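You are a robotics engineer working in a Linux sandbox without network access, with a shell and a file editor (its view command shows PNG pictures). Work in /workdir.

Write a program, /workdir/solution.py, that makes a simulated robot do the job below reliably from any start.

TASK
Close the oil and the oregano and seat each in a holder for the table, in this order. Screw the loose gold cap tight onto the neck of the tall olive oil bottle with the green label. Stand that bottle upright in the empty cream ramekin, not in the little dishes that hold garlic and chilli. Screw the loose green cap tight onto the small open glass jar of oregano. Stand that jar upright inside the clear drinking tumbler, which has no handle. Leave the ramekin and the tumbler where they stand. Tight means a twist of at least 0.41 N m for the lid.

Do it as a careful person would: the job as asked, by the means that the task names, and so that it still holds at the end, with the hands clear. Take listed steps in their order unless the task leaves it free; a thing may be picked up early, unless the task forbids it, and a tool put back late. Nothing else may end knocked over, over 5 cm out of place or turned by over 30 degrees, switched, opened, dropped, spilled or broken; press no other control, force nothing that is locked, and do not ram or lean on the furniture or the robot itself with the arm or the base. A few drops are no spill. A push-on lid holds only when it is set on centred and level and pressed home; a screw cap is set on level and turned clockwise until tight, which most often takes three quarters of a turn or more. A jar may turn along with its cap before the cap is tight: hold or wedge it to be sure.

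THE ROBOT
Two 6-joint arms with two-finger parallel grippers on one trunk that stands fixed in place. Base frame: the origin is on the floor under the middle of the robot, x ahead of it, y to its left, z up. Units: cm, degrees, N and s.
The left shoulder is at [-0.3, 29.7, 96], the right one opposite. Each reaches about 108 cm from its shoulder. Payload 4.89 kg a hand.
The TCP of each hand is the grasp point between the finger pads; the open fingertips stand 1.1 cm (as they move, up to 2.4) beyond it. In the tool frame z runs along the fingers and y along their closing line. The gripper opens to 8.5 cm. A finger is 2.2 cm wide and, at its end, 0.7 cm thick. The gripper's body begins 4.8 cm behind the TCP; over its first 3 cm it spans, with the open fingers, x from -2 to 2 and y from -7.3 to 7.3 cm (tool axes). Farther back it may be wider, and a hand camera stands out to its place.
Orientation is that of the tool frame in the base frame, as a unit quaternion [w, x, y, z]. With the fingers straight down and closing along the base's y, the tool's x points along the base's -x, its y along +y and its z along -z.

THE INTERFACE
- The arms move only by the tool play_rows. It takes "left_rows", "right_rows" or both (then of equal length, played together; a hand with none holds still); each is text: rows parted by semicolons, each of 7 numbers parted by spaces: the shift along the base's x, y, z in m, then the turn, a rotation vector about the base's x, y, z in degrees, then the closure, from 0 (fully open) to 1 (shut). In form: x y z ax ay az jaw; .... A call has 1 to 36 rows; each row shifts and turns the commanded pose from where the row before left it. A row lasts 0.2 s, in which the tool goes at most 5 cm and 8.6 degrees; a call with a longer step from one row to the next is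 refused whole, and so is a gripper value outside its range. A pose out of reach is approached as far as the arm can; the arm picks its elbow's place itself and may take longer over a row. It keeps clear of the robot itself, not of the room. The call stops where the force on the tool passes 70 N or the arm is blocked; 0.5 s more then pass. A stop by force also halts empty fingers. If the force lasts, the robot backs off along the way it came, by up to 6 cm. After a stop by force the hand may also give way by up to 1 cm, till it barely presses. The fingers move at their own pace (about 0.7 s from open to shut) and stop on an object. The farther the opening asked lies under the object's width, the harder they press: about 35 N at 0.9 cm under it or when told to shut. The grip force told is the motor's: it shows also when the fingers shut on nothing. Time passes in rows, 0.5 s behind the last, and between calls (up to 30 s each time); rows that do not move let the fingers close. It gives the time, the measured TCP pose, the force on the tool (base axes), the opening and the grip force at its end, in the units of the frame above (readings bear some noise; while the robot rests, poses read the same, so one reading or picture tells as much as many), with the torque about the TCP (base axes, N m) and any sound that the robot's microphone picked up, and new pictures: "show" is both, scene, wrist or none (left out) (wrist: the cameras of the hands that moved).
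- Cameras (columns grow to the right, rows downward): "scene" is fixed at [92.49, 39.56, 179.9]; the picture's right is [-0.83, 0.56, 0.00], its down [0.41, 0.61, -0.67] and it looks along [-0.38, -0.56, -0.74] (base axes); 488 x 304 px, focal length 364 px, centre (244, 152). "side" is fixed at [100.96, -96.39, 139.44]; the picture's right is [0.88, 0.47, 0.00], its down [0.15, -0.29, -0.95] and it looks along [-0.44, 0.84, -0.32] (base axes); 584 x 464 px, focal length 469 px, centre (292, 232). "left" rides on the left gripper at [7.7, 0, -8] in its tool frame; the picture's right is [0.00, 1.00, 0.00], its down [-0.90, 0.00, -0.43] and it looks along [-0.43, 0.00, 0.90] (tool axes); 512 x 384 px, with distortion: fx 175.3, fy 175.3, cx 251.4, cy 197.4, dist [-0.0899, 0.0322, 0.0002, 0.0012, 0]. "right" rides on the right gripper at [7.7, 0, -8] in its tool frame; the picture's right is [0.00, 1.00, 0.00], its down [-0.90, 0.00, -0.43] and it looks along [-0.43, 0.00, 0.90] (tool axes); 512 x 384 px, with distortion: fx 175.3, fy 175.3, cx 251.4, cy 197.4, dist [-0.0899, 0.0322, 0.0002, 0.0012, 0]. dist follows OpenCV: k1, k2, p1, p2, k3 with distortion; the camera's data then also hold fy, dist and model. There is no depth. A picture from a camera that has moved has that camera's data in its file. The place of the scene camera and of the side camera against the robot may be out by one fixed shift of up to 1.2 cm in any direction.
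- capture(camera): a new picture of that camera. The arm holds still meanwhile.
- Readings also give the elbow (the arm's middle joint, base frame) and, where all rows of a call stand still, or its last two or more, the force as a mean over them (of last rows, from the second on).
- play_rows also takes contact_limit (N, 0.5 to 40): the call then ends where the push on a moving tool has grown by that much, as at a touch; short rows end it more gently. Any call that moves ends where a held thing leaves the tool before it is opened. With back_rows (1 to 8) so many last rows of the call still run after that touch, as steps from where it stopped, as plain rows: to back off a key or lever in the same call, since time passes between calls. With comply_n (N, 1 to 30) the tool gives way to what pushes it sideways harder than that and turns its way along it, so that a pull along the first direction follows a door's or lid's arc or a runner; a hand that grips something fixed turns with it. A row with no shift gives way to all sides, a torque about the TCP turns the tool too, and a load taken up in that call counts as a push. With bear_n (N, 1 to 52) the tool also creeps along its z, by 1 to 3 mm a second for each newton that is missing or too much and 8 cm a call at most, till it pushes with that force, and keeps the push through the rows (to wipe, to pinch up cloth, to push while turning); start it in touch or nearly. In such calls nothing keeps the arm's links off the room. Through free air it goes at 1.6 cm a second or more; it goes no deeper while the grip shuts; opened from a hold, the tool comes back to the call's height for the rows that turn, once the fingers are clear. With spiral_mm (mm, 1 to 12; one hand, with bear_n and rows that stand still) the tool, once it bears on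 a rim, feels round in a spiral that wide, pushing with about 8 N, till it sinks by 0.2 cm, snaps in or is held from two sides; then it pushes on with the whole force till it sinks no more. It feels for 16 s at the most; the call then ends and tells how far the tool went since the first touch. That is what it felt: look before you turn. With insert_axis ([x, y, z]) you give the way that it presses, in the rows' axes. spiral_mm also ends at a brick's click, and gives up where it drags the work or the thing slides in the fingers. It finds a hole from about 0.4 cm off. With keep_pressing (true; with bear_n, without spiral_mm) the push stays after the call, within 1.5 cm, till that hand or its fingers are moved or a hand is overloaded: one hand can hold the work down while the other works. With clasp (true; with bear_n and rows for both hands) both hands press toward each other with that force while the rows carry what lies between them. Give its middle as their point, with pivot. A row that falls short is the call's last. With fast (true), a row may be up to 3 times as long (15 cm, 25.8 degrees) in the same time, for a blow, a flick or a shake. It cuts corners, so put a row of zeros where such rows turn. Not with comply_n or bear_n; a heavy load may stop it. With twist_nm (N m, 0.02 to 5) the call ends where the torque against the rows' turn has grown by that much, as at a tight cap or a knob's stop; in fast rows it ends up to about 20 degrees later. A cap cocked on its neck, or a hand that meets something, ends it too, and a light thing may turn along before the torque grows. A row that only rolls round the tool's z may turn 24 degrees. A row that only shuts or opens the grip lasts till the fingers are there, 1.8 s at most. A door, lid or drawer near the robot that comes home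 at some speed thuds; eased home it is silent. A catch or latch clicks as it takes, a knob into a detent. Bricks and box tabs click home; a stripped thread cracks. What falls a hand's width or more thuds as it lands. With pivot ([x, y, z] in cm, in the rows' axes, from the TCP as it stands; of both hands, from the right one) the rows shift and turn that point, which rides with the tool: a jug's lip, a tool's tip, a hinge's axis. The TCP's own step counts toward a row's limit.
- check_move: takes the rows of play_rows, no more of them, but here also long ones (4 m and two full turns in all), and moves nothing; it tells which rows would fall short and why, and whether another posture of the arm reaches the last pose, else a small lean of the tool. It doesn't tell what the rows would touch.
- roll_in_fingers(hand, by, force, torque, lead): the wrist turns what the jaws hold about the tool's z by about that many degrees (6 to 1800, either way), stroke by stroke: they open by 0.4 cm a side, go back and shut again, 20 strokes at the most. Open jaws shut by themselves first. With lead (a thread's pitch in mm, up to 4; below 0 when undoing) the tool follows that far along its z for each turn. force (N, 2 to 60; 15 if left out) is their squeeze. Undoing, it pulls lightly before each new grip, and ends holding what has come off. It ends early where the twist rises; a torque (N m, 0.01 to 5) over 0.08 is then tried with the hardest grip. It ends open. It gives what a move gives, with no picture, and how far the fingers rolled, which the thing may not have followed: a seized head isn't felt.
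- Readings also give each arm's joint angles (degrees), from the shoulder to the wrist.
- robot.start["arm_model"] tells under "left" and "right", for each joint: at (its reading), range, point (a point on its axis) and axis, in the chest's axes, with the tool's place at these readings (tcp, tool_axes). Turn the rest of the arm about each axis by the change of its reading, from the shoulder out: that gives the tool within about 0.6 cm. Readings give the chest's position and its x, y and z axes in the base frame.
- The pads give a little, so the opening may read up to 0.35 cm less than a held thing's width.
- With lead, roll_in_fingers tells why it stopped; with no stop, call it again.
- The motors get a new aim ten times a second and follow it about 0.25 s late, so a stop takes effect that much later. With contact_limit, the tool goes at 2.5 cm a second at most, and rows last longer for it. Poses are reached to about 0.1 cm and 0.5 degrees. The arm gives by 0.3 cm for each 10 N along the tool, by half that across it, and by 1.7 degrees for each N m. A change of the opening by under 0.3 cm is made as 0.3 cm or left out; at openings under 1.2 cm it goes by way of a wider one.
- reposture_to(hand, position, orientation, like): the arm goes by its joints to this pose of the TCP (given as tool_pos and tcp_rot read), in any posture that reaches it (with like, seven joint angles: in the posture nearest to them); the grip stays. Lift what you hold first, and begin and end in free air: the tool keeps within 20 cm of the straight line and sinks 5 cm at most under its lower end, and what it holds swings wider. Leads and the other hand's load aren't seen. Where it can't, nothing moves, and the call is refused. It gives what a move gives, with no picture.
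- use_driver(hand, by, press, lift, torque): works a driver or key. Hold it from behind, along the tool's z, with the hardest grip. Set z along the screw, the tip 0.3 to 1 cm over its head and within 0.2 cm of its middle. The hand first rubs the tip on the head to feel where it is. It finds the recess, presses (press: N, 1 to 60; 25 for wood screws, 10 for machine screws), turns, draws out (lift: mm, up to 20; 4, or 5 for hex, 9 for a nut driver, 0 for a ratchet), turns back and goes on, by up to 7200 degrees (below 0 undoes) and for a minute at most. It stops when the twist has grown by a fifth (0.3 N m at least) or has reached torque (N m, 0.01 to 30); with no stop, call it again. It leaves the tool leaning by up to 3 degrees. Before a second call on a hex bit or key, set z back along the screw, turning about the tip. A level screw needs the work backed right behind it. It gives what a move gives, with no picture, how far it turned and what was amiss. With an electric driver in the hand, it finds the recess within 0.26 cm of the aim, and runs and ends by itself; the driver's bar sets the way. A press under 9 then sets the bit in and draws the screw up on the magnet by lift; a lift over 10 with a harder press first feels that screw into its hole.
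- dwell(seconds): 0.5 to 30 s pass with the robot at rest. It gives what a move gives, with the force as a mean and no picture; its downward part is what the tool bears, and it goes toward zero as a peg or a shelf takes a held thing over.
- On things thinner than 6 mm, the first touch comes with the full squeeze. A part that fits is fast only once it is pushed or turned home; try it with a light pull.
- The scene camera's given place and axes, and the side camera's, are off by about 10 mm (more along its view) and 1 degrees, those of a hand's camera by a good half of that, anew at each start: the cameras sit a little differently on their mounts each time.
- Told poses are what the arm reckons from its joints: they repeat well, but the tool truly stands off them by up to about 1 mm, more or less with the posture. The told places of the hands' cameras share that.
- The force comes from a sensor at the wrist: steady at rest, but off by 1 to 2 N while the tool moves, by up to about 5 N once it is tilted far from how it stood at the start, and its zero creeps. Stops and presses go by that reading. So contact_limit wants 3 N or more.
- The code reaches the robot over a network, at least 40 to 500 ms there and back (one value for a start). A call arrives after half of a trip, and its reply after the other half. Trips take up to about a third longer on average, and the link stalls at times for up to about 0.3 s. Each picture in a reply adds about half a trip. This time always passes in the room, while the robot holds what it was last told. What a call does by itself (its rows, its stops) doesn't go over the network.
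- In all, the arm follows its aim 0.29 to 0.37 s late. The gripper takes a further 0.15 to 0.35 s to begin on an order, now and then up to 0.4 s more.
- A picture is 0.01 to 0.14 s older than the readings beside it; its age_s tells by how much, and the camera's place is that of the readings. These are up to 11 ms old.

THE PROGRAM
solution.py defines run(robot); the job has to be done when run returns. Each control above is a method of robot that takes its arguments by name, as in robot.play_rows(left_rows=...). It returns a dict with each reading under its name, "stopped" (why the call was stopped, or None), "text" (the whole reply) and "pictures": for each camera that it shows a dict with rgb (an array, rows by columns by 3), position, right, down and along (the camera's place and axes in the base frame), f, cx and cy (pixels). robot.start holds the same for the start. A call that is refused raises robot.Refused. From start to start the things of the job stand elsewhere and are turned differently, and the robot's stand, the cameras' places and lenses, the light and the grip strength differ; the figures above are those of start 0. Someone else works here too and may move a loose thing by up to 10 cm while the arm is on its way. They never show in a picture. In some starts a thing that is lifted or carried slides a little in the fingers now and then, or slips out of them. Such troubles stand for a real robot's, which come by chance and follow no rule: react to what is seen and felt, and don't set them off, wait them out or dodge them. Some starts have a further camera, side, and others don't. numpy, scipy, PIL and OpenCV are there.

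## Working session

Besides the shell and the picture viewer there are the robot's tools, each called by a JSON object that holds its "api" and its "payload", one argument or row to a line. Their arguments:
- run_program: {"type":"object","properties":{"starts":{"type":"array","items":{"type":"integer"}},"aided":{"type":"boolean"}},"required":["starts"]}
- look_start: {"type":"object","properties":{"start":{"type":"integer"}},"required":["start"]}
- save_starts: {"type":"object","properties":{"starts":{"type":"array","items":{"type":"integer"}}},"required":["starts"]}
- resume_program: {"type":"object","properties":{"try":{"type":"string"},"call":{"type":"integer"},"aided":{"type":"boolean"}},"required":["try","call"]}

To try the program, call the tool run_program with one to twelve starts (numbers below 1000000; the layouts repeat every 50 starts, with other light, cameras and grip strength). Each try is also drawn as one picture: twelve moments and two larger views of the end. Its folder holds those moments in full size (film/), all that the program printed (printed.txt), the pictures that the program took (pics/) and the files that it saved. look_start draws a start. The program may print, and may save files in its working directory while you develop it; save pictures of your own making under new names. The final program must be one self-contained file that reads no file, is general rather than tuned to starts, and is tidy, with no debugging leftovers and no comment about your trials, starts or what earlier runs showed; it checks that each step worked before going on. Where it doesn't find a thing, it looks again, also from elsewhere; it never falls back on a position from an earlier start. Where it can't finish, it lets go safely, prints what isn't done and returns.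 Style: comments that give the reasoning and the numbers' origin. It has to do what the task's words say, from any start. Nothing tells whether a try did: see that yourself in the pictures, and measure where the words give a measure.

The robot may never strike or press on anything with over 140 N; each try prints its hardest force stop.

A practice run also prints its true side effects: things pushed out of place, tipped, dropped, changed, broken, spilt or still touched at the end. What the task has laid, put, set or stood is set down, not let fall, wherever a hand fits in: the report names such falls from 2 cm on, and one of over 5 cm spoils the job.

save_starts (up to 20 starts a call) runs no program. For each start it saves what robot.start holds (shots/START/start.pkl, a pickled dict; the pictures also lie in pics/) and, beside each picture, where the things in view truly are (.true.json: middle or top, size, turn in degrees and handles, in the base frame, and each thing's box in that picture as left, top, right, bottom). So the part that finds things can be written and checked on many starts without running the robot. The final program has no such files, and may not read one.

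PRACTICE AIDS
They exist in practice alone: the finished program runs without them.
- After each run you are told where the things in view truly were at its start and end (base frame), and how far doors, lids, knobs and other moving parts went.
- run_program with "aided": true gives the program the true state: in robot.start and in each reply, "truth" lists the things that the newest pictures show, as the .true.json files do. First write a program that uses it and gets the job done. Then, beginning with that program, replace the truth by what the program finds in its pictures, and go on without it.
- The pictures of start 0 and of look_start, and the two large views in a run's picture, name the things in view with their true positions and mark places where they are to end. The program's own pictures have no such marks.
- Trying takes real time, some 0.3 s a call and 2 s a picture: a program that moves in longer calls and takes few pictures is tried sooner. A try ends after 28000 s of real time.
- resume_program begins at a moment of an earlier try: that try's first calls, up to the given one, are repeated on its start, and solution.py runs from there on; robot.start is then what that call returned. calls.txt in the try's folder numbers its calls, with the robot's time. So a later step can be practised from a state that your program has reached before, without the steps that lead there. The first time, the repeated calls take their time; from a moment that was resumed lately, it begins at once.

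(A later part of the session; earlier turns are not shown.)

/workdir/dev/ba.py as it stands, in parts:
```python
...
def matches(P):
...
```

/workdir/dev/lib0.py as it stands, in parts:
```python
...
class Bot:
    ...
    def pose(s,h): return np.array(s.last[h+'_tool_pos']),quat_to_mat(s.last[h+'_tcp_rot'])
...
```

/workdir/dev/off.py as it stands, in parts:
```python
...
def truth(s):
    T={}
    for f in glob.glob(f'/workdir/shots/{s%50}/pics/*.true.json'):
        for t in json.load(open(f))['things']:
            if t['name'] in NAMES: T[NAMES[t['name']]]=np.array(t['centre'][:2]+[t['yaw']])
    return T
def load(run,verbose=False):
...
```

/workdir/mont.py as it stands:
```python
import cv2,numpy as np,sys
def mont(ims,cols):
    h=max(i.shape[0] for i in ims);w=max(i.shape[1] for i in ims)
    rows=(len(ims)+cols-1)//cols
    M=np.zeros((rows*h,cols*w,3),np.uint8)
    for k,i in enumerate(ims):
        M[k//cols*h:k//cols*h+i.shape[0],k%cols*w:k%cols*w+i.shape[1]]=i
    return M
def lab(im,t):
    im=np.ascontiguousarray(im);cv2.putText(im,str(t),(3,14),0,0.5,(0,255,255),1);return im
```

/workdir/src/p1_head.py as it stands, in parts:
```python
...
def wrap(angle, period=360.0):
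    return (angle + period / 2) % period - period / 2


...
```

View /workdir/start0/pics/000_side.png

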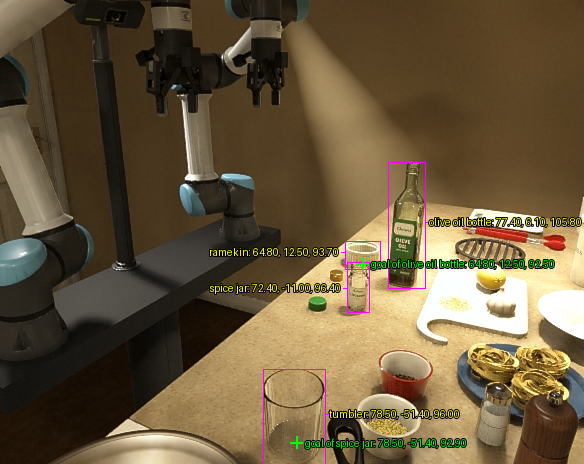

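```bash
cd /workdir; cat > dev/lay.py <<'E'
exec(open('/workdir/dev/off.py').read())
for s in range(40):
    T=truth(s); off=pickle.load(open(f'v/off{s}.pkl','rb')) if os.path.exists(f'v/off{s}.pkl') else None
    print(s,off,' '.join(f'{n[:3]} {T[n][0]:5.1f},{T[n][1]:5.1f}'+(f',{wrap(T[n][2],90):3.0f}' if n=='bottle' else '') if n in T else f'{n[:3]} ?' for n in ('bottle','ramekin','jar','tumbler')))
E
python3 dev/lay.py; cat runs/007_start0/printed.txt | cut -c1-260 | tail -32; ls runs/007_start0 runs/007_start0/film; cat runs/007_start0/calls.txt | tail -5 | cut -c1-200
```

```text
0 [0. 0.] bot  77.4,  6.1,  1 ram  64.8, 12.5 jar  72.4,-11.0 tum  78.5,-51.4
1 [0. 5.] bot  72.8, -0.9, 39 ram  69.9, 23.1 jar  65.1,-22.0 tum  71.8,-34.5
2 [10.  0.] bot  69.1, 10.1,-22 ram  86.6, 21.4 jar  67.7,-24.6 tum  77.0,-26.8
3 [5. 5.] bot  76.0,  0.7,-19 ram  77.2, 45.0 jar  82.0,  9.4 tum  64.0,-31.1
4 [ 5. 10.] bot  70.9,  1.6, -3 ram  72.8, 26.2 jar  80.8,-12.2 tum  66.2,-16.7
5 [ 0. 10.] bot  75.6, -7.4,-39 ram  72.9, 24.4 jar  74.1,-23.7 tum  77.0,-33.4
6 [5. 5.] bot  66.8, 13.3,-29 ram  74.1, 40.5 jar  67.5,-19.7 tum  74.1,-39.1
7 [5. 5.] bot  72.0, 22.8, 13 ram  66.6, 33.5 jar  79.4, 12.2 tum  80.1,-43.9
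8 [ 5. 10.] bot  75.8, 11.7,-23 ram  82.6, 43.3 jar  83.0, -8.1 tum  69.7,-19.8
9 [ 0. 10.] bot  78.1,  4.5,-41 ram  76.9, 44.1 jar  57.6, 10.6 tum  78.7,-38.0
10 [0. 5.] bot  70.3,  8.4, 13 ram  76.6, 36.8 jar  65.0,-21.1 tum  63.1,-45.4
11 [ 5. 10.] bot  78.8, 31.2,-22 ram  67.1, 37.9 jar  83.3, -1.8 tum  80.6,-23.4
12 [10. 10.] bot  77.2,  2.4,-25 ram  74.6, 44.9 jar  86.8,  0.0 tum  86.8,-26.4
13 None bot  66.9, 25.4,-22 ram  74.9, 38.7 jar  62.7, -4.5 tum  69.8,-18.5
14 [5. 5.] bot  63.8, 14.0,  9 ram  66.7, 34.5 jar  84.9,-18.3 tum  79.6,-28.5
15 None bot  82.8, -2.3, 26 ram  79.5, 40.9 jar  78.1,-15.2 tum  77.4,-36.4
16 None bot  66.9, 14.0, 16 ram  74.2, 36.2 jar  79.3,-14.2 tum  60.4,-41.7
17 [0. 5.] bot  59.8, -2.9, -6 ram  64.6, 44.0 jar  80.9,-17.9 tum  60.8,-37.0
18 None bot  65.9, 21.4, 26 ram  66.6, 43.4 jar  79.4,-12.5 tum  70.4,-25.4
19 None bot  75.6, 11.0, -7 ram  77.5, 21.3 jar  73.9,-14.9 tum  82.4,-29.0
20 None bot  77.0,  2.2, -8 ram  67.3, 35.7 jar  63.6, -8.5 tum  68.9,-31.9
21 [10. 10.] bot  86.9, 16.0,-11 ram  80.1, 30.5 jar  81.1, -3.0 tum  86.7,-25.0
22 [ 5. 10.] bot  79.3, 29.6,  5 ram  67.8, 26.7 jar  78.8, -9.0 tum  67.6,-16.4
23 None bot  74.5,  1.8, -8 ram  78.7, 15.3 jar  65.6, -1.1 tum  79.3,-39.4
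24 [10.  0.] bot  75.5, -6.4, -9 ram  79.8, 33.4 jar  94.8,-24.8 tum  86.8,-12.0
25 None bot  76.1,  4.6,-34 ram  64.8, 20.3 jar  83.3,-11.9 tum  77.6,-38.8
26 [0. 0.] bot  71.9,  2.8, 34 ram  75.4, 40.6 jar  57.5,-22.8 tum  63.1,-39.8
27 None bot  66.3, 12.8, 14 ram  68.1, 29.6 jar  92.2,-19.1 tum  76.4,-43.7
28 None bot  66.1, 13.7,  9 ram  81.3, 20.1 jar  65.8,-18.7 tum  69.2,-36.0
29 None bot  73.9, 11.0,  1 ram  67.5, 34.5 jar  80.0, -6.3 tum  76.3,-45.5
30 [5. 5.] bot  76.3,  6.0,-43 ram  73.5, 17.9 jar  93.2,-19.9 tum  70.7,-20.8
31 None bot  69.5, 16.3, -9 ram  69.3, 27.8 jar  86.1,  0.4 tum  68.5,-24.6
32 [5. 5.] bot  84.0,  6.7,  4 ram  80.8, 25.3 jar  85.6,-29.8 tum  65.1,-20.5
33 None bot  76.6,  5.5,-27 ram  60.3, 32.4 jar  71.7,-19.3 tum  72.9,-48.0
34 None bot  81.1, 10.7,  3 ram  74.4, 38.9 jar  68.9,-16.9 tum  82.5,-26.5
35 [0. 5.] bot  59.8, 16.5,-19 ram  74.0, 28.3 jar  73.4, -1.2 tum  76.1,-28.0
36 None bot  76.7,  2.3, 36 ram  80.9, 27.0 jar  70.4,-18.8 tum  76.5,-37.0
37 [ 5. 10.] bot  83.2, 14.6,  7 ram  72.6, 33.3 jar  77.1,  3.1 tum  81.3,-10.3
38 None bot  78.6,-13.0, -8 ram  78.8, 15.8 jar  63.7,-10.2 tum  69.9,-35.5
39 [10.  5.] bot  79.6, 14.3, -6 ram  70.3, 19.5 jar  83.4,-29.0 tum  71.1,-41.5
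21 down left [65.22, 12.14, 107.8] F [-0.3, -2.5, -4.8] T [-0.03, -0.26, 0.36] gap 6.12 34.0 q6 -0.1 t 188.5 stopped in row 19 (left hand): the force on the tool changed by as much as was asked; the commanded pose now lies on the row's line, as far along as th
22 grip left [65.14, 12.19, 107.78] F [0.1, -2.6, -1.7] T [-0.07, -0.29, 0.36] gap 8.48 0.2 q6 -0.1 t 190.5 None [] []
23 move left [ 55.75  15.62 107.78] err [ 0.03 -0.07 -0.04] 0.0 F [0.8, -2.6, -2.4] gap 8.48 0.2 t 192.3
    olive oil bottle [64.8, 12.4, 106.6] -20.0 0 [92.2, 121.0]
    ramekin [64.9, 12.3, 93.7] -21.0 0 [91.4, 96.0]
25 move left [ 48   2 108] err [-0.02 -0.03  0.04] 0.15 F [-0.1, -2.0, -1.6] gap 8.48 0.1 t 195.0
26 move right [ 72.4 -11.  108. ] err [ 0.02 -0.02  0.  ] 0.16 F [-0.3, 0.6, -1.1] gap 6.8 0.0 t 197.7
27 move right [ 72.4 -11.  102. ] err [-0.06  0.06  0.02] 0.16 F [-1.0, 0.2, 0.1] gap 6.8 0.0 t 199.6
28 grip right [72.33, -10.95, 102.03] F [-0.9, 0.2, -0.1] T [-0.08, -0.11, 0.0] gap 3.28 34.4 q6 14.5 t 202.0 None [] []
29 move right [ 72.4 -11.  103.5] err [ 0.   -0.01 -0.07] 0.51 F [-0.4, 0.8, -1.4] gap 3.28 35.2 t 203.4
31 move right [ 64.   -6.  103.5] err [ 0.08 -0.01  0.05] 0.16 F [0.5, 0.5, -1.1] gap 3.28 35.0 t 206.2
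STOP right stopped in row 10 (right hand): the force on the tool changed by as much as was asked; the commanded pose now lies on the row's line, as far along as the tool got
32 move right [ 64  -6 101] err [-0.04 -0.04  1.03] 0.26 F [-0.6, 1.2, 0.0] gap 3.28 35.2 t 209.4
32 down right [63.96, -6.04, 102.03] F [-0.6, 1.2, 0.0] T [-0.11, -0.16, 0.01] gap 3.28 35.2 q6 20.5 t 209.4 stopped in row 10 (right hand): the force on the tool changed by as much as was asked; the commanded pose now lies on the row's line, as far along as t
33 grip right [63.96, -6.04, 102.03] F [-0.9, 0.9, -0.2] T [-0.13, -0.12, 0.01] gap 6.8 0.1 q6 20.5 t 211.5 None [] []
34 move right [ 64  -6 108] err [0.02 0.03 0.  ] 0.32 F [-0.3, 0.4, -1.2] gap 6.8 0.0 t 213.1
    spice jar [64.0, -6.1, 96.4] 18.0 0 [91.4, 101.4]
    lid [65.0, -15.0, 92.3] -90.0 0 [91.4, 93.2]
    lid [64.8, 12.4, 120.3] -12.0 0 [119.3, 121.3]
36 move right [ 65 -15 108] err [0.   0.01 0.02] 0.26 F [-0.8, 0.4, -1.4] gap 6.8 0.0 t 215.6
37 move right [ 65 -15  94] err [0.01 0.03 0.02] 0.34 F [-0.1, 0.7, -0.6] gap 6.8 0.1 t 217.8
38 grip right [65.02, -14.99, 94.01] F [-0.4, 0.5, -0.7] T [-0.08, -0.06, 0.0] gap 3.93 34.9 q6 12.7 t 220.7 None [] []
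39 move right [ 65 -20 108] err [-0.05 -0.03  0.07] 0.11 F [-0.7, 0.4, -0.9] gap 3.93 34.4 t 222.6
    spice jar [64.0, -6.1, 96.4] 18.0 0 [91.4, 101.4]
    lid [65.0, -19.9, 106.3] -90.0 0 [105.4, 107.2]
    lid [64.8, 12.4, 120.3] -12.0 0 [119.3, 121.3]
41 move left [54.35 -3.42 96.12] err [ 0.03  0.04 -0.  ] 0.13 F [0.4, -1.7, -1.7] gap 8.48 0.1 t 225.6
43 move left [64.  -6.  95.6] err [-0.99  0.25 -0.26] 1.94 F [-23.5, 5.0, -2.4] gap 8.48 0.1 t 228.6
44 grip left [63.02, -5.76, 95.35] F [-21.5, 3.4, -1.1] T [0.07, 0.58, 0.71] gap 4.28 34.0 q6 1.8 t 231.6 None [] []
    spice jar [64.1, -5.9, 96.4] 19.0 0 [91.4, 101.4]
    lid [64.9, -19.9, 106.3] -90.0 0 [105.4, 107.3]
    lid [64.8, 12.4, 120.3] -12.0 0 [119.3, 121.3]
runs/007_start0:
calls.txt
film
film.png
pics
printed.txt
shots.pkl
solution.py

runs/007_start0/film:
00_79s.png
01_100s.png
02_130s.png
03_144s.png
04_154s.png
05_162s.png
06_181s.png
07_190s.png
08_202s.png
09_213s.png
10_226s.png
11_234s.png
87 226.2 s capture
88 228.6 s play_rows
89 231.6 s play_rows
90 232.2 s capture
91 233.0 s capture
```

```bash
cd /workdir; cat runs/005_start0/printed.txt | cut -c1-170 | tail -32; cat runs/006_start0/printed.txt | cut -c1-330 | tail -20; python3 - <<'E'
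import pickle,sys,cv2
from mont import *
ims=[]
for r in ('005','006','007'):
    for i,s in enumerate(pickle.load(open(f'runs/{r}_start0/shots.pkl','rb'))):
        if s['cam'] in('left','right'):
            print(r,i,s['cam'],s['p'],s['gap']); ims.append(lab(cv2.resize(s['rgb'][...,::-1],None,fx=.6,fy=.6),f'{r} {i} {s["cam"]}'))
cv2.imwrite('v/a.png',mont(ims,5))
E
```

```text
10 touch right [62.02, -28.01, 93.77] F [-0.7, 0.4, 0.2] T [-0.05, -0.11, 0.01] gap 3.87 0.1 q6 0.7 t 23.8 stopped in row 7 (right hand): the force on the tool changed by
11 move right [ 62 -28  96] err [-0.02  0.   -0.04] 0.16 F [0.0, 0.3, -1.1] gap 3.87 0.0 t 25.1
12 grip right [61.98, -27.99, 95.99] F [-0.4, 0.6, -1.5] T [-0.07, -0.06, -0.01] gap 3.28 0.1 q6 0.8 t 27.1 None [] []
13 move right [ 62.  -28.   94.6] err [-0.03  0.01 -0.03] 0.34 F [-0.5, 0.7, -0.1] gap 3.28 0.0 t 28.5
STOP right stopped in row 6 (right hand): the force on the tool changed by as much as was asked; the commanded pose now lies on the row's line, as far along as the tool g
14 move right [ 62 -28  91] err [ 0.02 -0.03  2.81] 0.36 F [-0.5, 0.2, 0.7] gap 3.28 0.0 t 30.7
14 touch right [62.02, -28.03, 93.81] F [-0.5, 0.2, 0.7] T [-0.03, -0.06, -0.01] gap 3.28 0.0 q6 0.3 t 30.7 stopped in row 6 (right hand): the force on the tool changed b
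15 move right [ 62 -28  96] err [-0.04  0.02 -0.03] 0.23 F [-0.4, -0.4, -0.9] gap 3.28 0.0 t 32.0
16 grip right [61.96, -27.97, 95.97] F [-0.3, -0.5, -0.9] T [0.08, -0.04, 0.0] gap 0.0 28.4 q6 0.8 t 34.2 None [] []
17 move right [ 62.  -28.   94.6] err [ 0.08 -0.06  0.01] 0.26 F [0.6, -0.2, -0.1] gap 0.0 27.9 t 35.6
STOP right stopped in row 6 (right hand): the force on the tool changed by as much as was asked; the commanded pose now lies on the row's line, as far along as the tool g
18 move right [ 62 -28  91] err [ 0.07 -0.03  2.9 ] 0.36 F [-1.1, 0.0, -0.2] gap 0.0 28.1 t 37.9
18 touch right [62.07, -28.03, 93.9] F [-1.1, 0.0, -0.2] T [0.0, -0.14, 0.01] gap 0.0 28.1 q6 0.3 t 37.9 stopped in row 6 (right hand): the force on the tool changed by a
19 move right [ 62 -28  96] err [-0.01  0.02 -0.07] 0.26 F [-0.7, -0.1, -1.1] gap 0.0 28.5 t 39.3
20 grip right [61.94, -28.03, 95.96] F [0.3, 0.8, -0.3] T [-0.12, 0.05, 0.0] gap 5.92 0.2 q6 0.7 t 41.7 None [] []
21 move right [ 63   0 103] err [-0.02  0.05  0.02] 0.28 F [0.1, 0.3, -1.0] gap 5.92 0.1 t 44.3
22 move right [63.  0. 94.] err [ 0.05 -0.07  0.  ] 0.54 F [-0.2, -0.1, -0.2] gap 5.92 0.0 t 46.2
23 grip right [63.04, -0.07, 94.0] F [-0.3, -0.1, -0.3] T [0.01, -0.04, 0.01] gap 3.24 34.7 q6 24.9 t 48.4 None [] []
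25 move right [ 63   0 104] err [ 0.   -0.09 -0.03] 0.26 F [-0.3, 0.8, -1.2] gap 3.24 35.2 t 50.9
27 move right [ 50 -30 125] err [0.04 0.11 0.02] 0.41 F [-0.4, 0.4, -0.8] gap 3.2 34.8 t 54.7
28 move left [ 64.    6.1 107. ] err [-0.02  0.01 -0.01] 0.16 F [0.7, -1.6, -0.3] gap 8.52 0.1 t 57.3
29 move left [ 77.9   6.1 107. ] err [0.05 0.01 0.05] 0.16 F [0.0, -1.4, -1.9] gap 8.52 0.0 t 59.9
30 grip left [77.91, 6.08, 107.0] F [-0.3, -1.9, -1.2] T [0.0, -0.29, 0.24] gap 6.16 34.6 q6 -0.2 t 62.9 None [] []
32 move left [ 77.9   6.1 110. ] err [ 0.05  0.05 -0.01] 0.23 F [0.3, -1.1, -7.4] gap 6.16 34.1 t 65.7
33 dwell left [77.95, 6.15, 109.98] F [0.4, -1.2, -7.3] T [-0.02, -0.35, 0.22] gap 6.16 34.8 q6 -0.2 t 67.2 None [] []
34 move left [ 64.47  -0.17 110.  ] err [-0.06  0.04 -0.06] 0.09 F [0.0, -0.9, -7.7] gap 6.12 34.7 t 70.0
STOP left stopped in row 12 (left hand): the force on the tool changed by as much as was asked; the commanded pose now lies on the row's line, as far along as the tool go
35 move left [ 64.47  -0.17 106.5 ] err [ 0.06 -0.03  0.51] 0.09 F [-0.7, -2.3, -4.6] gap 6.12 33.9 t 73.7
35 down left [64.53, -0.2, 107.01] F [-0.7, -2.3, -4.6] T [-0.09, -0.28, 0.3] gap 6.12 33.9 q6 0.1 t 73.7 stopped in row 12 (left hand): the force on the tool changed by 
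36 move right [ 63  -8 126] err [-0.01  0.01 -0.11] 0.28 F [-0.7, -0.2, -0.4] gap 3.2 34.6 t 76.2
38 move right [ 64.    0.  124.5] err [-0.07  0.02  0.07] 0.43 F [-0.5, -0.3, -0.7] gap 3.2 34.7 t 78.6
[{'name': 'olive oil bottle', 'centre': [64.1, 0.2, 105.8], 'size': [6.2, 6.2, 28.8], 'yaw': -20.0, 'tilt': 1, 'foot_top_z': [91.4, 120.3]}, {'name': 'lid', 'centre': [64
['stopped', 'text', 'clock', 'chest position', 'chest axes', 'taken', 'truth', 'pictures', 'arm_model']
1 move right [ 64.1   0.2 122.6] err [ 0.01 -0.03  0.03] 0.28 F [-0.1, 0.5, -1.0] gap 3.2 34.6 t 81.4
2 spiral right [64.02, 0.15, 120.76] F [-0.7, -1.5, 7.4] T [-0.25, -0.29, 0.03] gap 3.2 35.2 q6 26.6 t 100.2 None ['the right tool went since the first touch: [-0.06, -0.02, 0.0]'] ['the right tool went since the first touch']
2  left [64.51, -0.12, 106.99] F [0.5, -0.1, -7.7] T [-0.02, -0.28, 0.14] gap 6.12 34.3 q6 -0.1 t 100.2 None ['the right tool went since the first touch: [-0.06, -0.02, 0.0]'] ['the right tool went since the first touch']
    olive oil bottle [64.1, 0.2, 105.8] -20.0 0 [91.4, 120.2]
    lid [64.0, 0.3, 119.9] -103.0 0 [118.9, 120.9]
    lid [65.0, -15.0, 92.3] -90.0 0 [91.4, 93.2]
4 roll right [64.11, 0.11, 120.57] F [0.0, -0.1, 0.2] T [0.03, -0.01, -0.01] gap 4.8 0.0 q6 55.0 t 129.5 the twist at the wrist rose to the torque asked for ['fingers rolled: 254.0', 'strokes: 4', 'stopped: the twist at the wrist rose to the torque asked for'] ['fingers rolled', 'strokes']
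4  left [64.52, -0.15, 107.0] F [0.1, -1.8, -7.1] T [-0.02, -0.31, 0.27] gap 6.12 34.4 q6 -0.1 t 129.5 the twist at the wrist rose to the torque asked for ['fingers rolled: 254.0', 'strokes: 4', 'stopped: the twist at the wrist rose to the torque asked for'] ['fingers rolled', 'strokes']
    olive oil bottle [64.1, 0.2, 105.8] -20.0 0 [91.4, 120.2]
    lid [64.0, 0.2, 119.6] -12.0 0 [118.6, 120.6]
    lid [65.0, -15.0, 92.3] -90.0 0 [91.4, 93.2]
6 roll right [64.1, 0.11, 120.55] F [-0.5, 0.4, -0.6] T [-0.05, -0.07, 0.0] gap 4.8 0.3 q6 61.1 t 144.3 the twist at the wrist rose to the torque asked for ['fingers rolled: 0.0', 'strokes: 2', 'stopped: the twist at the wrist rose to the torque asked for'] ['fingers rolled', 'strokes']
6  left [64.53, -0.14, 107.01] F [0.3, -2.1, -7.2] T [-0.08, -0.3, 0.28] gap 6.12 34.2 q6 0.0 t 144.3 the twist at the wrist rose to the torque asked for ['fingers rolled: 0.0', 'strokes: 2', 'stopped: the twist at the wrist rose to the torque asked for'] ['fingers rolled', 'strokes']
    olive oil bottle [64.1, 0.2, 105.8] -20.0 0 [91.4, 120.3]
    lid [64.0, 0.3, 119.6] -12.0 0 [118.6, 120.6]
    lid [65.0, -15.0, 92.3] -90.0 0 [91.4, 93.2]
005 0 right [ 6.304e+01 -7.000e-02  9.400e+01] 3.24
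005 1 right [ 6.3000e+01 -9.0000e-02  1.0397e+02] 3.24
005 2 left [ 77.91   6.08 107.  ] 6.16
005 3 right [ 62.99  -7.99 125.89] 3.2
005 4 right [6.3930e+01 2.0000e-02 1.2457e+02] 3.2
006 0 right [ 64.02   0.15 120.76] 3.2
006 1 right [6.4110e+01 1.1000e-01 1.2057e+02] 4.8
006 2 right [6.4100e+01 1.1000e-01 1.2055e+02] 4.8
007 0 left [ 65.24  12.15 107.8 ] 6.12
007 1 left [ 65.5   12.12 107.8 ] 6.12
007 2 left [ 65.77  12.17 111.23] 6.12
007 3 left [ 65.21  12.57 111.31] 6.12
007 4 left [ 55.78  15.55 107.74] 8.48
007 5 right [ 72.4  -11.01 103.43] 3.28
007 6 right [ 64.02  -5.97 108.  ] 6.8
007 7 right [ 64.95 -20.03 108.07] 3.93
007 8 left [54.38 -3.38 96.12] 8.48
007 9 left [63.02 -5.76 95.35] 4.28
```

View /workdir/v/a.png

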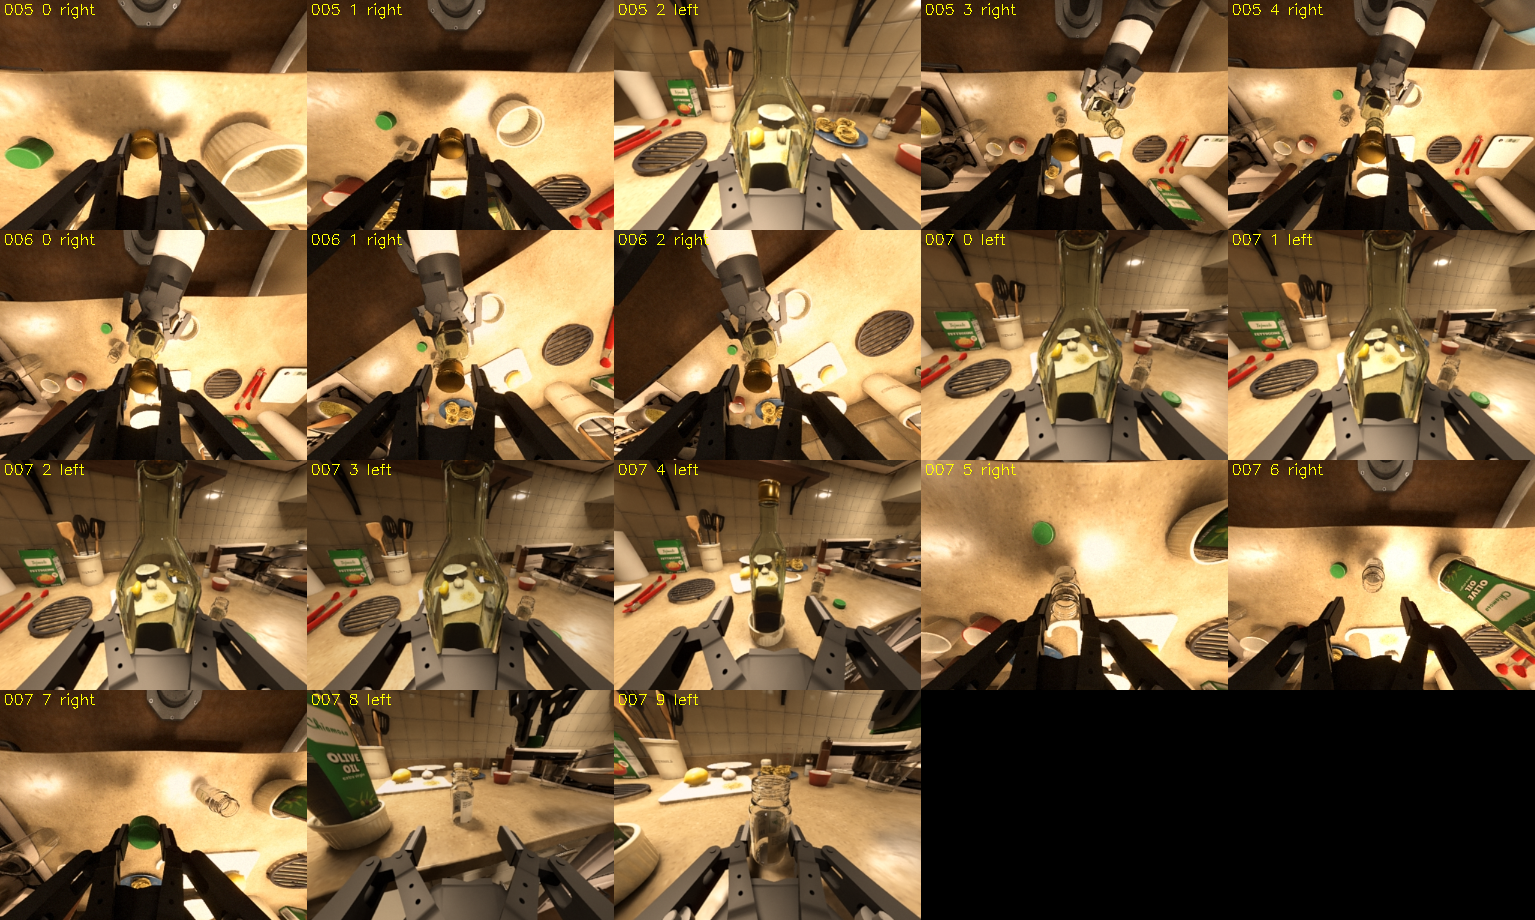

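```bash
cd /workdir; python3 - <<'E'
import pickle,sys,cv2
from mont import *
ims=[]
for r,k in (('005',(0,1,3,4)),('006',(0,1)),('007',(5,7))):
    S=pickle.load(open(f'runs/{r}_start0/shots.pkl','rb'))
    for i in k:
        s=S[i]
        print(r,i,s['p'],[ (t['name'],t['centre'],t['yaw'],t['tilt'],t['foot_top_z']) for t in s['truth'] if t['name'] in('lid',)])
        im=s['rgb'][165:295,186:306,::-1]; im=(255*(im/255.)**.6).astype('uint8')
        ims.append(lab(cv2.resize(im,None,fx=3,fy=3,interpolation=cv2.INTER_CUBIC),f'{r} {i} {s["cam"]}'))
cv2.imwrite('v/a.png',mont(ims,4))
E
```

```text
005 0 [ 6.304e+01 -7.000e-02  9.400e+01] [('lid', [63.0, 0.0, 92.4], -90.0, 0, [91.4, 93.4]), ('lid', [65.0, -15.0, 92.3], -90.0, 0, [91.4, 93.2])]
005 1 [ 6.3000e+01 -9.0000e-02  1.0397e+02] [('lid', [63.0, 0.0, 102.4], -91.0, 0, [101.4, 103.4]), ('lid', [65.0, -15.0, 92.3], -90.0, 0, [91.4, 93.2])]
005 3 [ 62.99  -7.99 125.89] [('lid', [63.0, -7.9, 124.7], -103.0, 0, [123.7, 125.7]), ('lid', [65.0, -15.0, 92.3], -90.0, 0, [91.4, 93.2])]
005 4 [6.3930e+01 2.0000e-02 1.2457e+02] [('lid', [64.0, 0.1, 123.7], -102.0, 1, [122.7, 124.7]), ('lid', [65.0, -15.0, 92.3], -90.0, 0, [91.4, 93.2])]
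006 0 [ 64.02   0.15 120.76] [('lid', [64.0, 0.3, 119.9], -103.0, 0, [118.9, 120.9]), ('lid', [65.0, -15.0, 92.3], -90.0, 0, [91.4, 93.2])]
006 1 [6.4110e+01 1.1000e-01 1.2057e+02] [('lid', [64.0, 0.2, 119.6], -12.0, 0, [118.6, 120.6]), ('lid', [65.0, -15.0, 92.3], -90.0, 0, [91.4, 93.2])]
007 5 [ 72.4  -11.01 103.43] [('lid', [65.0, -15.0, 92.3], -90.0, 0, [91.4, 93.2]), ('lid', [64.8, 12.4, 120.3], -12.0, 0, [119.3, 121.3])]
007 7 [ 64.95 -20.03 108.07] [('lid', [65.0, -19.9, 106.3], -90.0, 0, [105.4, 107.2]), ('lid', [64.8, 12.4, 120.3], -12.0, 0, [119.3, 121.3])]
```

View /workdir/v/a.png

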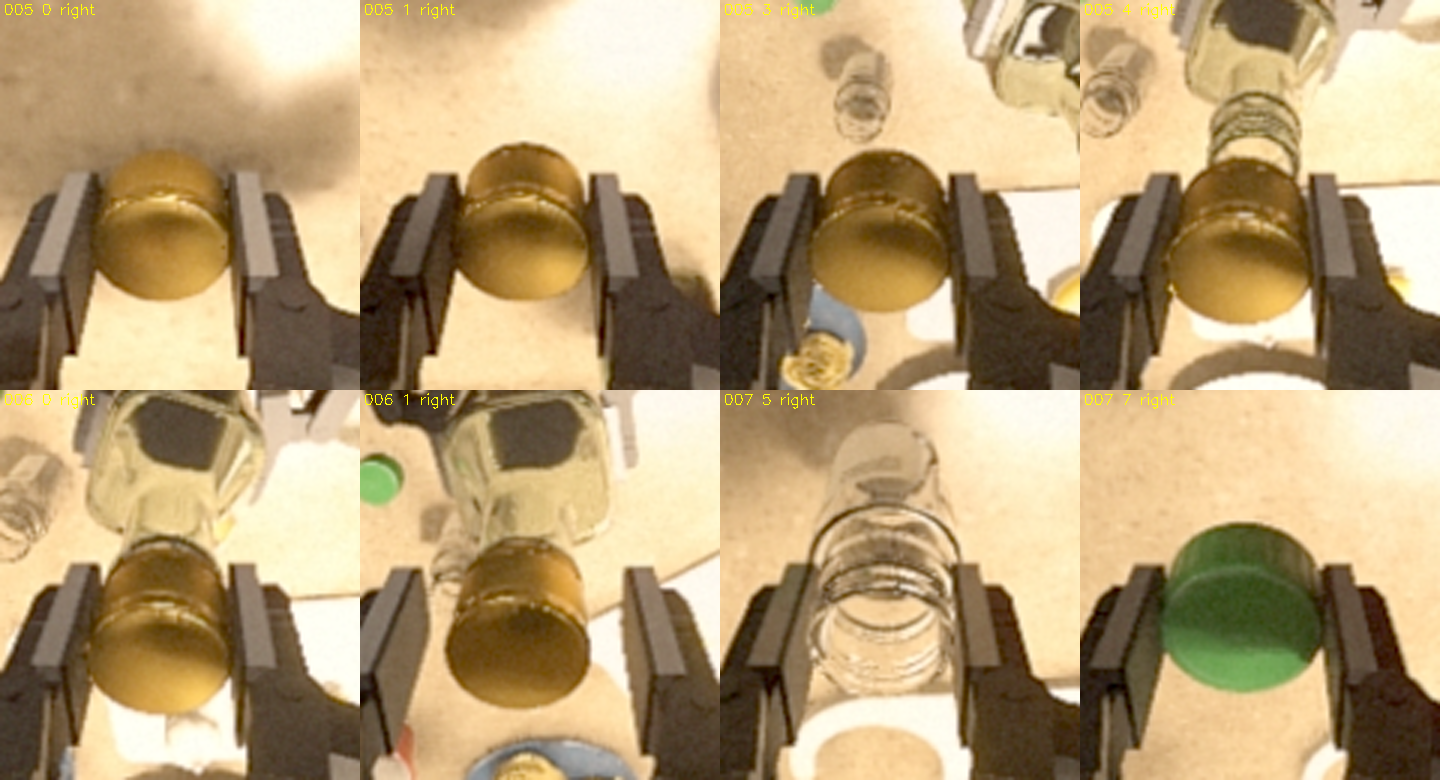

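```bash
cd /workdir; df -h . | tail -1; ls runs/007_start0/pics | tail -5; cp -r src src_old
cat > src/p1_head.py <<'E'
"""Cap the oil bottle and the oregano jar, and stand them in the ramekin and the tumbler.

The left hand is the vice: held level, it grips the bottle and then the jar from the side.
The right hand works from above: it fetches the caps, screws them on and carries the jar.
Everything is found with the two hand cameras, whose mounts are calibrated on the spot.
Lengths are in cm and angles in degrees, in the base frame, unless a comment says otherwise.
A pose is a pair: a point and a matrix whose columns are the axes.
"""
import itertools
import math

import cv2
import numpy as np
from scipy import ndimage
from scipy.optimize import least_squares
from scipy.spatial.transform import Rotation

LEFT, RIGHT = "left", "right"
OTHER = {LEFT: RIGHT, RIGHT: LEFT}
UP = np.array([0.0, 0.0, 1.0])
COUNTER = 91.4  # a standard 36-inch worktop
OPEN = 8.5  # the gripper's full opening


class Trouble(Exception):
    """A step did not go as planned."""


# ---------------------------------------------------------------- geometry

def unit(v):
    v = np.asarray(v, float)
    return v / (np.linalg.norm(v, axis=-1, keepdims=True) + 1e-12)


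def dist(a, b):
    return float(np.linalg.norm(np.subtract(a, b)))


def heading(yaw):
    return np.array([math.cos(math.radians(yaw)), math.sin(math.radians(yaw)), 0.0])


def bearing(v):
    return math.degrees(math.atan2(v[1], v[0]))


def wrap(angle, period=360.0):
    return (angle + period / 2) % period - period / 2


def above(points, height):
    """The points at this height over the counter that have the x and y of the given ones."""
    flat = np.asarray(points, float)[..., :2]
    return np.concatenate([flat, np.full(flat.shape[:-1] + (1,), COUNTER + height)], -1)


def ground_grid(x_range, y_range, step):
    """Points on the counter, as a map whose rows run along x and whose columns run along y."""
    return above(np.dstack(np.meshgrid(np.arange(*x_range, step), np.arange(*y_range, step), indexing="ij")), 0)


def turn(rotvec):
    return cv2.Rodrigues(np.radians(np.asarray(rotvec, float)))[0]


def turn_between(frame, goal):
    return Rotation.from_matrix(goal @ frame.T).as_rotvec(degrees=True)


def slant(axes):
    """The angle between a thing's own z and the vertical."""
    return math.degrees(math.acos(min(axes[2, 2], 1.0)))


def righting(axes):
    """The least turn that stands a thing with these axes upright."""
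    return turn(unit(np.cross(axes[:, 2], UP)) * slant(axes))


def top_frame(yaw, lean=0.0):
    """Fingers down and leaning toward the heading yaw, the camera behind them."""
    return turn([0, 0, yaw]) @ turn([0, -lean, 0]) @ np.diag([-1.0, 1.0, -1.0])


def side_frame(yaw, dip=0.0):
    """Fingers along the heading yaw and dipping under the level, the camera on top."""
    return top_frame(yaw, 90.0 - dip) @ np.diag([-1.0, -1.0, 1.0])


def shifted(pose, shift):
    return pose[0] + shift, pose[1]


def backed(pose, distance):
    """The tool's pose drawn back along its fingers."""
    return shifted(pose, -distance * pose[1][:, 2])


def stepped(poses, step, swing):
    """Poses along the straight ways through the given ones, at most `step` and `swing` apart."""
    path = [poses[0]]
    for (start, frame), (end, goal) in zip(poses, poses[1:]):
        rotvec = turn_between(frame, goal)
        count = max(1, math.ceil(dist(start, end) / step), math.ceil(np.linalg.norm(rotvec) / swing))
        path += [(start + (end - start) * i / count, turn(rotvec * i / count) @ frame) for i in range(1, count + 1)]
    return path


def tip_reach(gap):
    """How far the fingertips stand beyond the TCP: they swing on an arc, from 1.1 to 2.45."""
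    return math.sqrt(5.7 ** 2 - (gap / 2 - 0.5) ** 2) - 3.2
E
cat > src/p2_view.py <<'E'


# ---------------------------------------------------------------- pictures

def mounted(told, error):
    """A camera's place and axes (rows), given a shift and a turn of its mount in its own axes."""
    place, axes = told
    return place + error[:3] @ axes, turn(error[3:]).T @ axes


class View:
    """A hand camera's picture, with the corrected place of the camera."""

    def __init__(self, picture, hand, pose, gap, other_arm):
        self.hand, self.pose, self.gap, self.other_arm = hand, pose, gap, other_arm
        self.rgb = np.ascontiguousarray(picture["rgb"], np.uint8)
        self.told = (np.array(picture["position"], float),
                     np.array([picture[k] for k in ("right", "down", "along")], float))
        self.place, self.axes = self.told
        # The told centre counts from the picture's corner, OpenCV from the first pixel's middle.
        self.lens = np.array([[picture["f"], 0, picture["cx"] - 0.5],
                              [0, picture.get("fy", picture["f"]), picture["cy"] - 0.5], [0, 0, 1]])
        self.warp = [float(k) for k in picture.get("dist", np.zeros(5))]

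        # On a square-root scale an edge counts nearly alike in the shade and in the glare.
        tone = cv2.GaussianBlur(np.sqrt(self.rgb.astype(np.float32) / 255), (0, 0), 0.6)
        self.grey = tone.mean(2)
        gx = cv2.Scharr(tone, cv2.CV_32F, 1, 0) / 32
        gy = cv2.Scharr(tone, cv2.CV_32F, 0, 1) / 32
        # The gradient with its angle doubled, so that both flanks of a thin line add up.
        self.edges = np.dstack([(gx * gx - gy * gy).mean(2), (2 * gx * gy).mean(2), (gx * gx + gy * gy).mean(2)])
        self.grain = float(np.percentile(self.edges[:220, :, 2], 40))  # the fingers begin at row 220
        self.set_mount(np.zeros(6))

    def set_mount(self, error):
        self.place, self.axes = mounted(self.told, error)
        self.clear = self._clear_of_robot()
        self._fields = {}

    def project(self, points):
        """Pixels of points; those behind or far beside the camera land off the picture."""
        local = (np.asarray(points, np.float32) - self.place.astype(np.float32)) @ self.axes.T.astype(np.float32)
        depth = np.maximum(local[..., 2], 0.05)
        x, y = local[..., 0] / depth, local[..., 1] / depth
        r2 = np.minimum(x * x + y * y, 6)
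        k1, k2, p1, p2, k3 = self.warp
        (fx, _, cx), (_, fy, cy) = self.lens[:2].tolist()
        gain = 1 + r2 * (k1 + r2 * (k2 + r2 * k3))
        u = fx * (x * gain + 2 * p1 * x * y + p2 * (r2 + 2 * x * x)) + cx
        v = fy * (y * gain + 2 * p2 * x * y + p1 * (r2 + 2 * y * y)) + cy
        return np.clip(np.stack([u, v], -1), -2000, 2500)

    @staticmethod
    def sample(image, pixels):
        """Image values at pixels of any shape; zero off the picture."""
        flat = np.asarray(pixels, np.float32).reshape(-1, 2)
        padded = np.zeros((-(-len(flat) // 512) * 512, 2), np.float32)  # remap takes no long sides
        padded[:len(flat)] = flat
        values = cv2.remap(image, padded.reshape(-1, 512, 2), None, cv2.INTER_LINEAR)
        return values.reshape(len(padded), -1)[:len(flat)].reshape(pixels.shape[:-1] + image.shape[2:])

    def _clear_of_robot(self):
        """1 where the picture shows the room, 0 where it shows the robot."""
        mask = np.ones(self.grey.shape, np.uint8)
        (tcp, frame), half, tip = self.pose, self.gap / 2, tip_reach(self.gap)
        # One side of the gripper, traced in its own pictures, as outlines (y, z) with a
        # half width: pad, linkage, palm.
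        parts = [([(half, tip), (half + 0.8, tip), (half + 1.4, tip - 4), (half, tip - 4)], 1.15),
                 ([(half + 0.2, tip - 3.8), (half + 3, tip - 4.2), (half + 3.2, tip - 5), (5.5, -8), (0.8, -6.5)], 2.0),
                 ([(0, -4.6), (3.2, -4.6), (3.2, -8), (0, -8)], 1.6)]
        outlines = [tcp + np.array([(x, side * y, z) for y, z in outline for x in (-width, width)]) @ frame.T
                    for (outline, width), side in itertools.product(parts, (-1, 1))]
        circle = np.array([heading(a)[:2] for a in range(0, 360, 45)])
        for centre, radius in zip(self.other_arm[:, :3], self.other_arm[:, 3]):
            if (centre - self.place) @ self.axes[2] > radius:
                outlines.append(centre + radius * circle @ unit(np.cross(centre - self.place, self.axes[:2])))
        for outline in outlines:
            cv2.fillConvexPoly(mask, cv2.convexHull(self.project(outline).astype(np.int32)), 0)
        return cv2.erode(mask, np.ones((7, 7), np.uint8), borderValue=0).astype(np.float32)

    def field(self, blur):
        """Per pixel: the edge's doubled direction (length up to 1 for a clean edge) and `clear`."""
        if blur not in self._fields:
            edges = cv2.GaussianBlur(self.edges, (0, 0), blur)
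            # Three times the grain's energy halves an edge's vote: specks count for little.
            share = self.clear / (edges[..., 2] + 3 * self.grain + 1e-9)
            self._fields[blur] = np.dstack([edges[..., 0] * share, edges[..., 1] * share, self.clear])
        return self._fields[blur]


class Speckle:
    """What the counter's speckle tells: the cameras' mount errors, and where the counter is bare.

    Laid flat on the counter, all pictures must show a patch of it at the same place. The
    arms' poses are good to 0.1, so the offsets that remain are due to the mounts.
    """

    STEP, PATCH = 0.2, 15  # cm a pixel (about what the cameras resolve); half a patch in pixels

    def __init__(self):
        self.grid = ground_grid((46, 112), (-66, 66), self.STEP)  # all that the hands can reach
        self.error = {LEFT: np.zeros(6), RIGHT: np.zeros(6)}
        self.cameras, self.maps, self.matches = [], [], np.zeros((0, 8))

    def _flatten(self, view):
        """The picture's fine pattern as a map of the counter, and where that map is valid."""
        pixels = view.project(self.grid)
        flat = view.sample(view.grey, pixels)
        band = cv2.GaussianBlur(flat, (0, 0), 0.7) - cv2.GaussianBlur(flat, (0, 0), 2.5)
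        band /= np.sqrt(cv2.GaussianBlur(band * band, (0, 0), 4) + 1e-6)
        # Farther than 55 the speckle is too fine for the camera.
        valid = (view.sample(view.clear, pixels) > 0.99) & (np.linalg.norm(self.grid - view.place, axis=2) < 55)
        return band * valid, valid.astype(np.uint8)

    def _add(self, view, search):
        """Match a view with the earlier ones: rows of two views' numbers and their rays."""
        band, valid = self._flatten(view)
        half, wide, rows = self.PATCH, self.PATCH + search, []
        whole = cv2.erode(valid, np.ones((2 * half + 1,) * 2, np.uint8), borderValue=0)
        for number, earlier, its_whole, place, axes in self.maps:
            for r, c in np.argwhere((whole & its_whole)[wide:-wide:20, wide:-wide:20]) * 20 + wide:
                fit = cv2.matchTemplate(band[r - wide:r + wide + 1, c - wide:c + wide + 1],
                                        earlier[r - half:r + half + 1, c - half:c + half + 1], cv2.TM_CCOEFF_NORMED)
                _, peak, _, (v, u) = cv2.minMaxLoc(fit)
                if peak < 0.3 or not (0 < u < 2 * search and 0 < v < 2 * search):
                    continue
                rivals = fit.copy()
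                rivals[max(u - 2, 0):u + 3, max(v - 2, 0):v + 3] = 0
                # A straight edge matches all along itself: only a lone peak counts.
                if rivals.max() < 0.65 * peak:
                    sides = fit[[u - 1, u + 1], v], fit[u, [v - 1, v + 1]]
                    fine = [(b - a) / (2 * (2 * peak - a - b) + 1e-9) for a, b in sides]
                    there = self.grid[r, c] + np.r_[np.add([u, v], fine) - search, 0] * self.STEP
                    rows.append([number, len(self.cameras), *axes @ (self.grid[r, c] - place),
                                 *view.axes @ (there - view.place)])
        self.matches = np.vstack([self.matches, np.reshape(rows, (-1, 8))])
        # The first dozen views cover the whole counter; the last few overlap most with the next.
        self.maps = self.maps[:12] + self.maps[12:][-3:] + [(len(self.cameras), band, whole, view.place, view.axes)]
        self.cameras.append((view.hand, view.told))

    def _offsets(self, errors):
        """How far apart each matched patch lies in its two pictures, with these mount errors."""
        poses = [mounted(told, errors[:6] if hand == LEFT else errors[6:12]) for hand, told in self.cameras]
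        places, axes = (np.array(part) for part in zip(*poses))
        spots = []
        for side in (0, 1):
            index = self.matches[:, side].astype(int)
            rays = np.einsum("nk,nkl->nl", self.matches[:, 2 + 3 * side:5 + 3 * side], axes[index])
            drop = COUNTER + errors[12] - places[index, 2:]
            spots.append(places[index, :2] + rays[:, :2] * drop / rays[:, 2:])
        return (spots[0] - spots[1]).ravel()

    def correct(self, views, search=5, scatter=0.07):
        """Take new views into the calibration, and put their cameras right."""
        for view in views:
            view.set_mount(self.error[view.hand])
            self._add(view, search)
        if len(self.matches) >= 40:
            # A weak prior holds the mounts near the told ones, and the counter near its height.
            errors = least_squares(lambda e: np.r_[self._offsets(e), 0.1 * e],
                                   np.r_[self.error[LEFT], self.error[RIGHT], 0], loss="cauchy", f_scale=scatter,
                                   ftol=1e-5).x
            self.error = {LEFT: errors[:6], RIGHT: errors[6:12]}
            for view in views:
                view.set_mount(self.error[view.hand])

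    def start(self, views):
        """Calibrate from scratch. Raw mounts put a patch up to 3 cm apart, corrected ones under 0.6."""
        for search, scatter in ((16, 0.2), (5, 0.07)):
            self.cameras, self.maps, self.matches = [], [], np.zeros((0, 8))
            self.correct(views, search, scatter)

    def bare(self, views):
        """A map of where the views show the same pattern: there nothing covers the counter."""
        bands, valid = (np.array(part, np.float32) for part in zip(*map(self._flatten, views)))
        count = valid.sum(0)
        pairs = cv2.GaussianBlur(count * (count - 1), (0, 0), 4)
        return cv2.GaussianBlur(bands.sum(0) ** 2 - (bands ** 2).sum(0), (0, 0), 4) / np.maximum(pairs, 2)
E
cat > dev/off.py <<'E'
import sys,pickle,glob,json,time,os
sys.path.insert(0,'/workdir')
from mont import *
for f in sorted(glob.glob('/workdir/src/p*.py')): exec(compile(open(f).read(),f,'exec'))
np.set_printoptions(precision=2,suppress=True,linewidth=170)
RUNS=sorted(glob.glob('/workdir/runs/00[89]_start*'),key=lambda r:int(r.split('start')[1]))
NAMES={'olive oil bottle':'bottle','ramekin':'ramekin','spice jar':'jar','tumbler':'tumbler'}
def truth(s):
    T={}
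    for f in glob.glob(f'/workdir/shots/{s%50}/pics/*.true.json'):
        for t in json.load(open(f))['things']:
            if t['name'] in NAMES: T[NAMES[t['name']]]=np.array(t['centre'][:2]+[t['yaw']])
    return T
def load(run):
    S=[s for s in pickle.load(open(run+'/shots.pkl','rb')) if s['cam'] in (LEFT,RIGHT)]
    V=[View(s,s['cam'],(s['p'],s['R']),s['gap'],np.zeros((0,4))) for s in S]
    if os.path.exists(run+'/mount.pkl'):
        err=pickle.load(open(run+'/mount.pkl','rb'))
        for v in V: v.set_mount(err[v.hand])
    for v,s in zip(V,S): v.truth=s['truth']
    return V
E
cat > dev/t3.py <<'E'
exec(open('/workdir/dev/off.py').read())
ims=[]
for r in RUNS[::2]:
    V=load(r)[:12];S=Speckle();t=time.time();S.start(V);old=pickle.load(open(r+'/mount.pkl','rb'))
    print(r[-8:],len(S.matches),round(time.time()-t,1),S.error[LEFT]-old[LEFT],S.error[RIGHT]-old[RIGHT])
    b=S.bare(V); im=cv2.applyColorMap(np.uint8(np.clip(b*600,0,255))[::-1,::-1],cv2.COLORMAP_JET)
    ims.append(lab(cv2.resize(im,None,fx=.75,fy=.75),r[-8:]))
cv2.imwrite('v/a.png',mont(ims,3))
E
python3 dev/t3.py
```

```text
/dev/vda        252G  2.0G   80G   3% /
113_left.png
116_left.json
116_left.png
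117_side.json
117_side.png
9_start0 1128 1.1 [-0.    0.    0.01  0.01  0.01  0.  ] [ 0.01 -0.03  0.   -0.03 -0.01 -0.01]
8_start2 543 1.0 [ 0.02 -0.01 -0.01 -0.01 -0.03 -0.01] [-0.03  0.01 -0.01  0.01  0.03  0.02]
8_start4 866 1.0 [-0.01  0.02  0.01  0.03  0.02 -0.01] [ 0.02 -0.01 -0.   -0.01 -0.03  0.01]
8_start6 583 1.0 [-0.03  0.02  0.03  0.04  0.02  0.03] [-0.01 -0.01 -0.   -0.01  0.02 -0.  ]
8_start8 843 1.0 [ 0.02 -0.    0.01  0.   -0.03 -0.01] [ 0.01 -0.02  0.02 -0.01 -0.01 -0.01]
_start10 1224 1.1 [ 0.01  0.02  0.01  0.03 -0.02  0.  ] [-0.01  0.01  0.02  0.02  0.01  0.  ]
_start12 650 1.0 [ 0.01  0.02 -0.01  0.01 -0.01  0.  ] [-0.01 -0.01 -0.03 -0.03  0.02 -0.  ]
_start17 1130 1.1 [ 0.   -0.    0.01  0.01 -0.    0.  ] [-0.02 -0.01  0.02 -0.    0.01  0.01]
_start22 699 1.0 [-0.01 -0.02  0.01 -0.01  0.01  0.01] [ 0.01 -0.01  0.01  0.   -0.01 -0.  ]
_start26 1209 1.1 [-0.02  0.    0.02  0.02  0.02  0.01] [ 0.   -0.03  0.01 -0.01 -0.01 -0.01]
_start32 762 1.0 [-0.01  0.    0.01  0.01  0.01  0.01] [ 0.   -0.02 -0.02 -0.03 -0.01  0.02]
_start37 889 1.1 [ 0.02 -0.01  0.   -0.01 -0.03 -0.  ] [ 0.01 -0.03  0.01 -0.03 -0.02 -0.  ]
```

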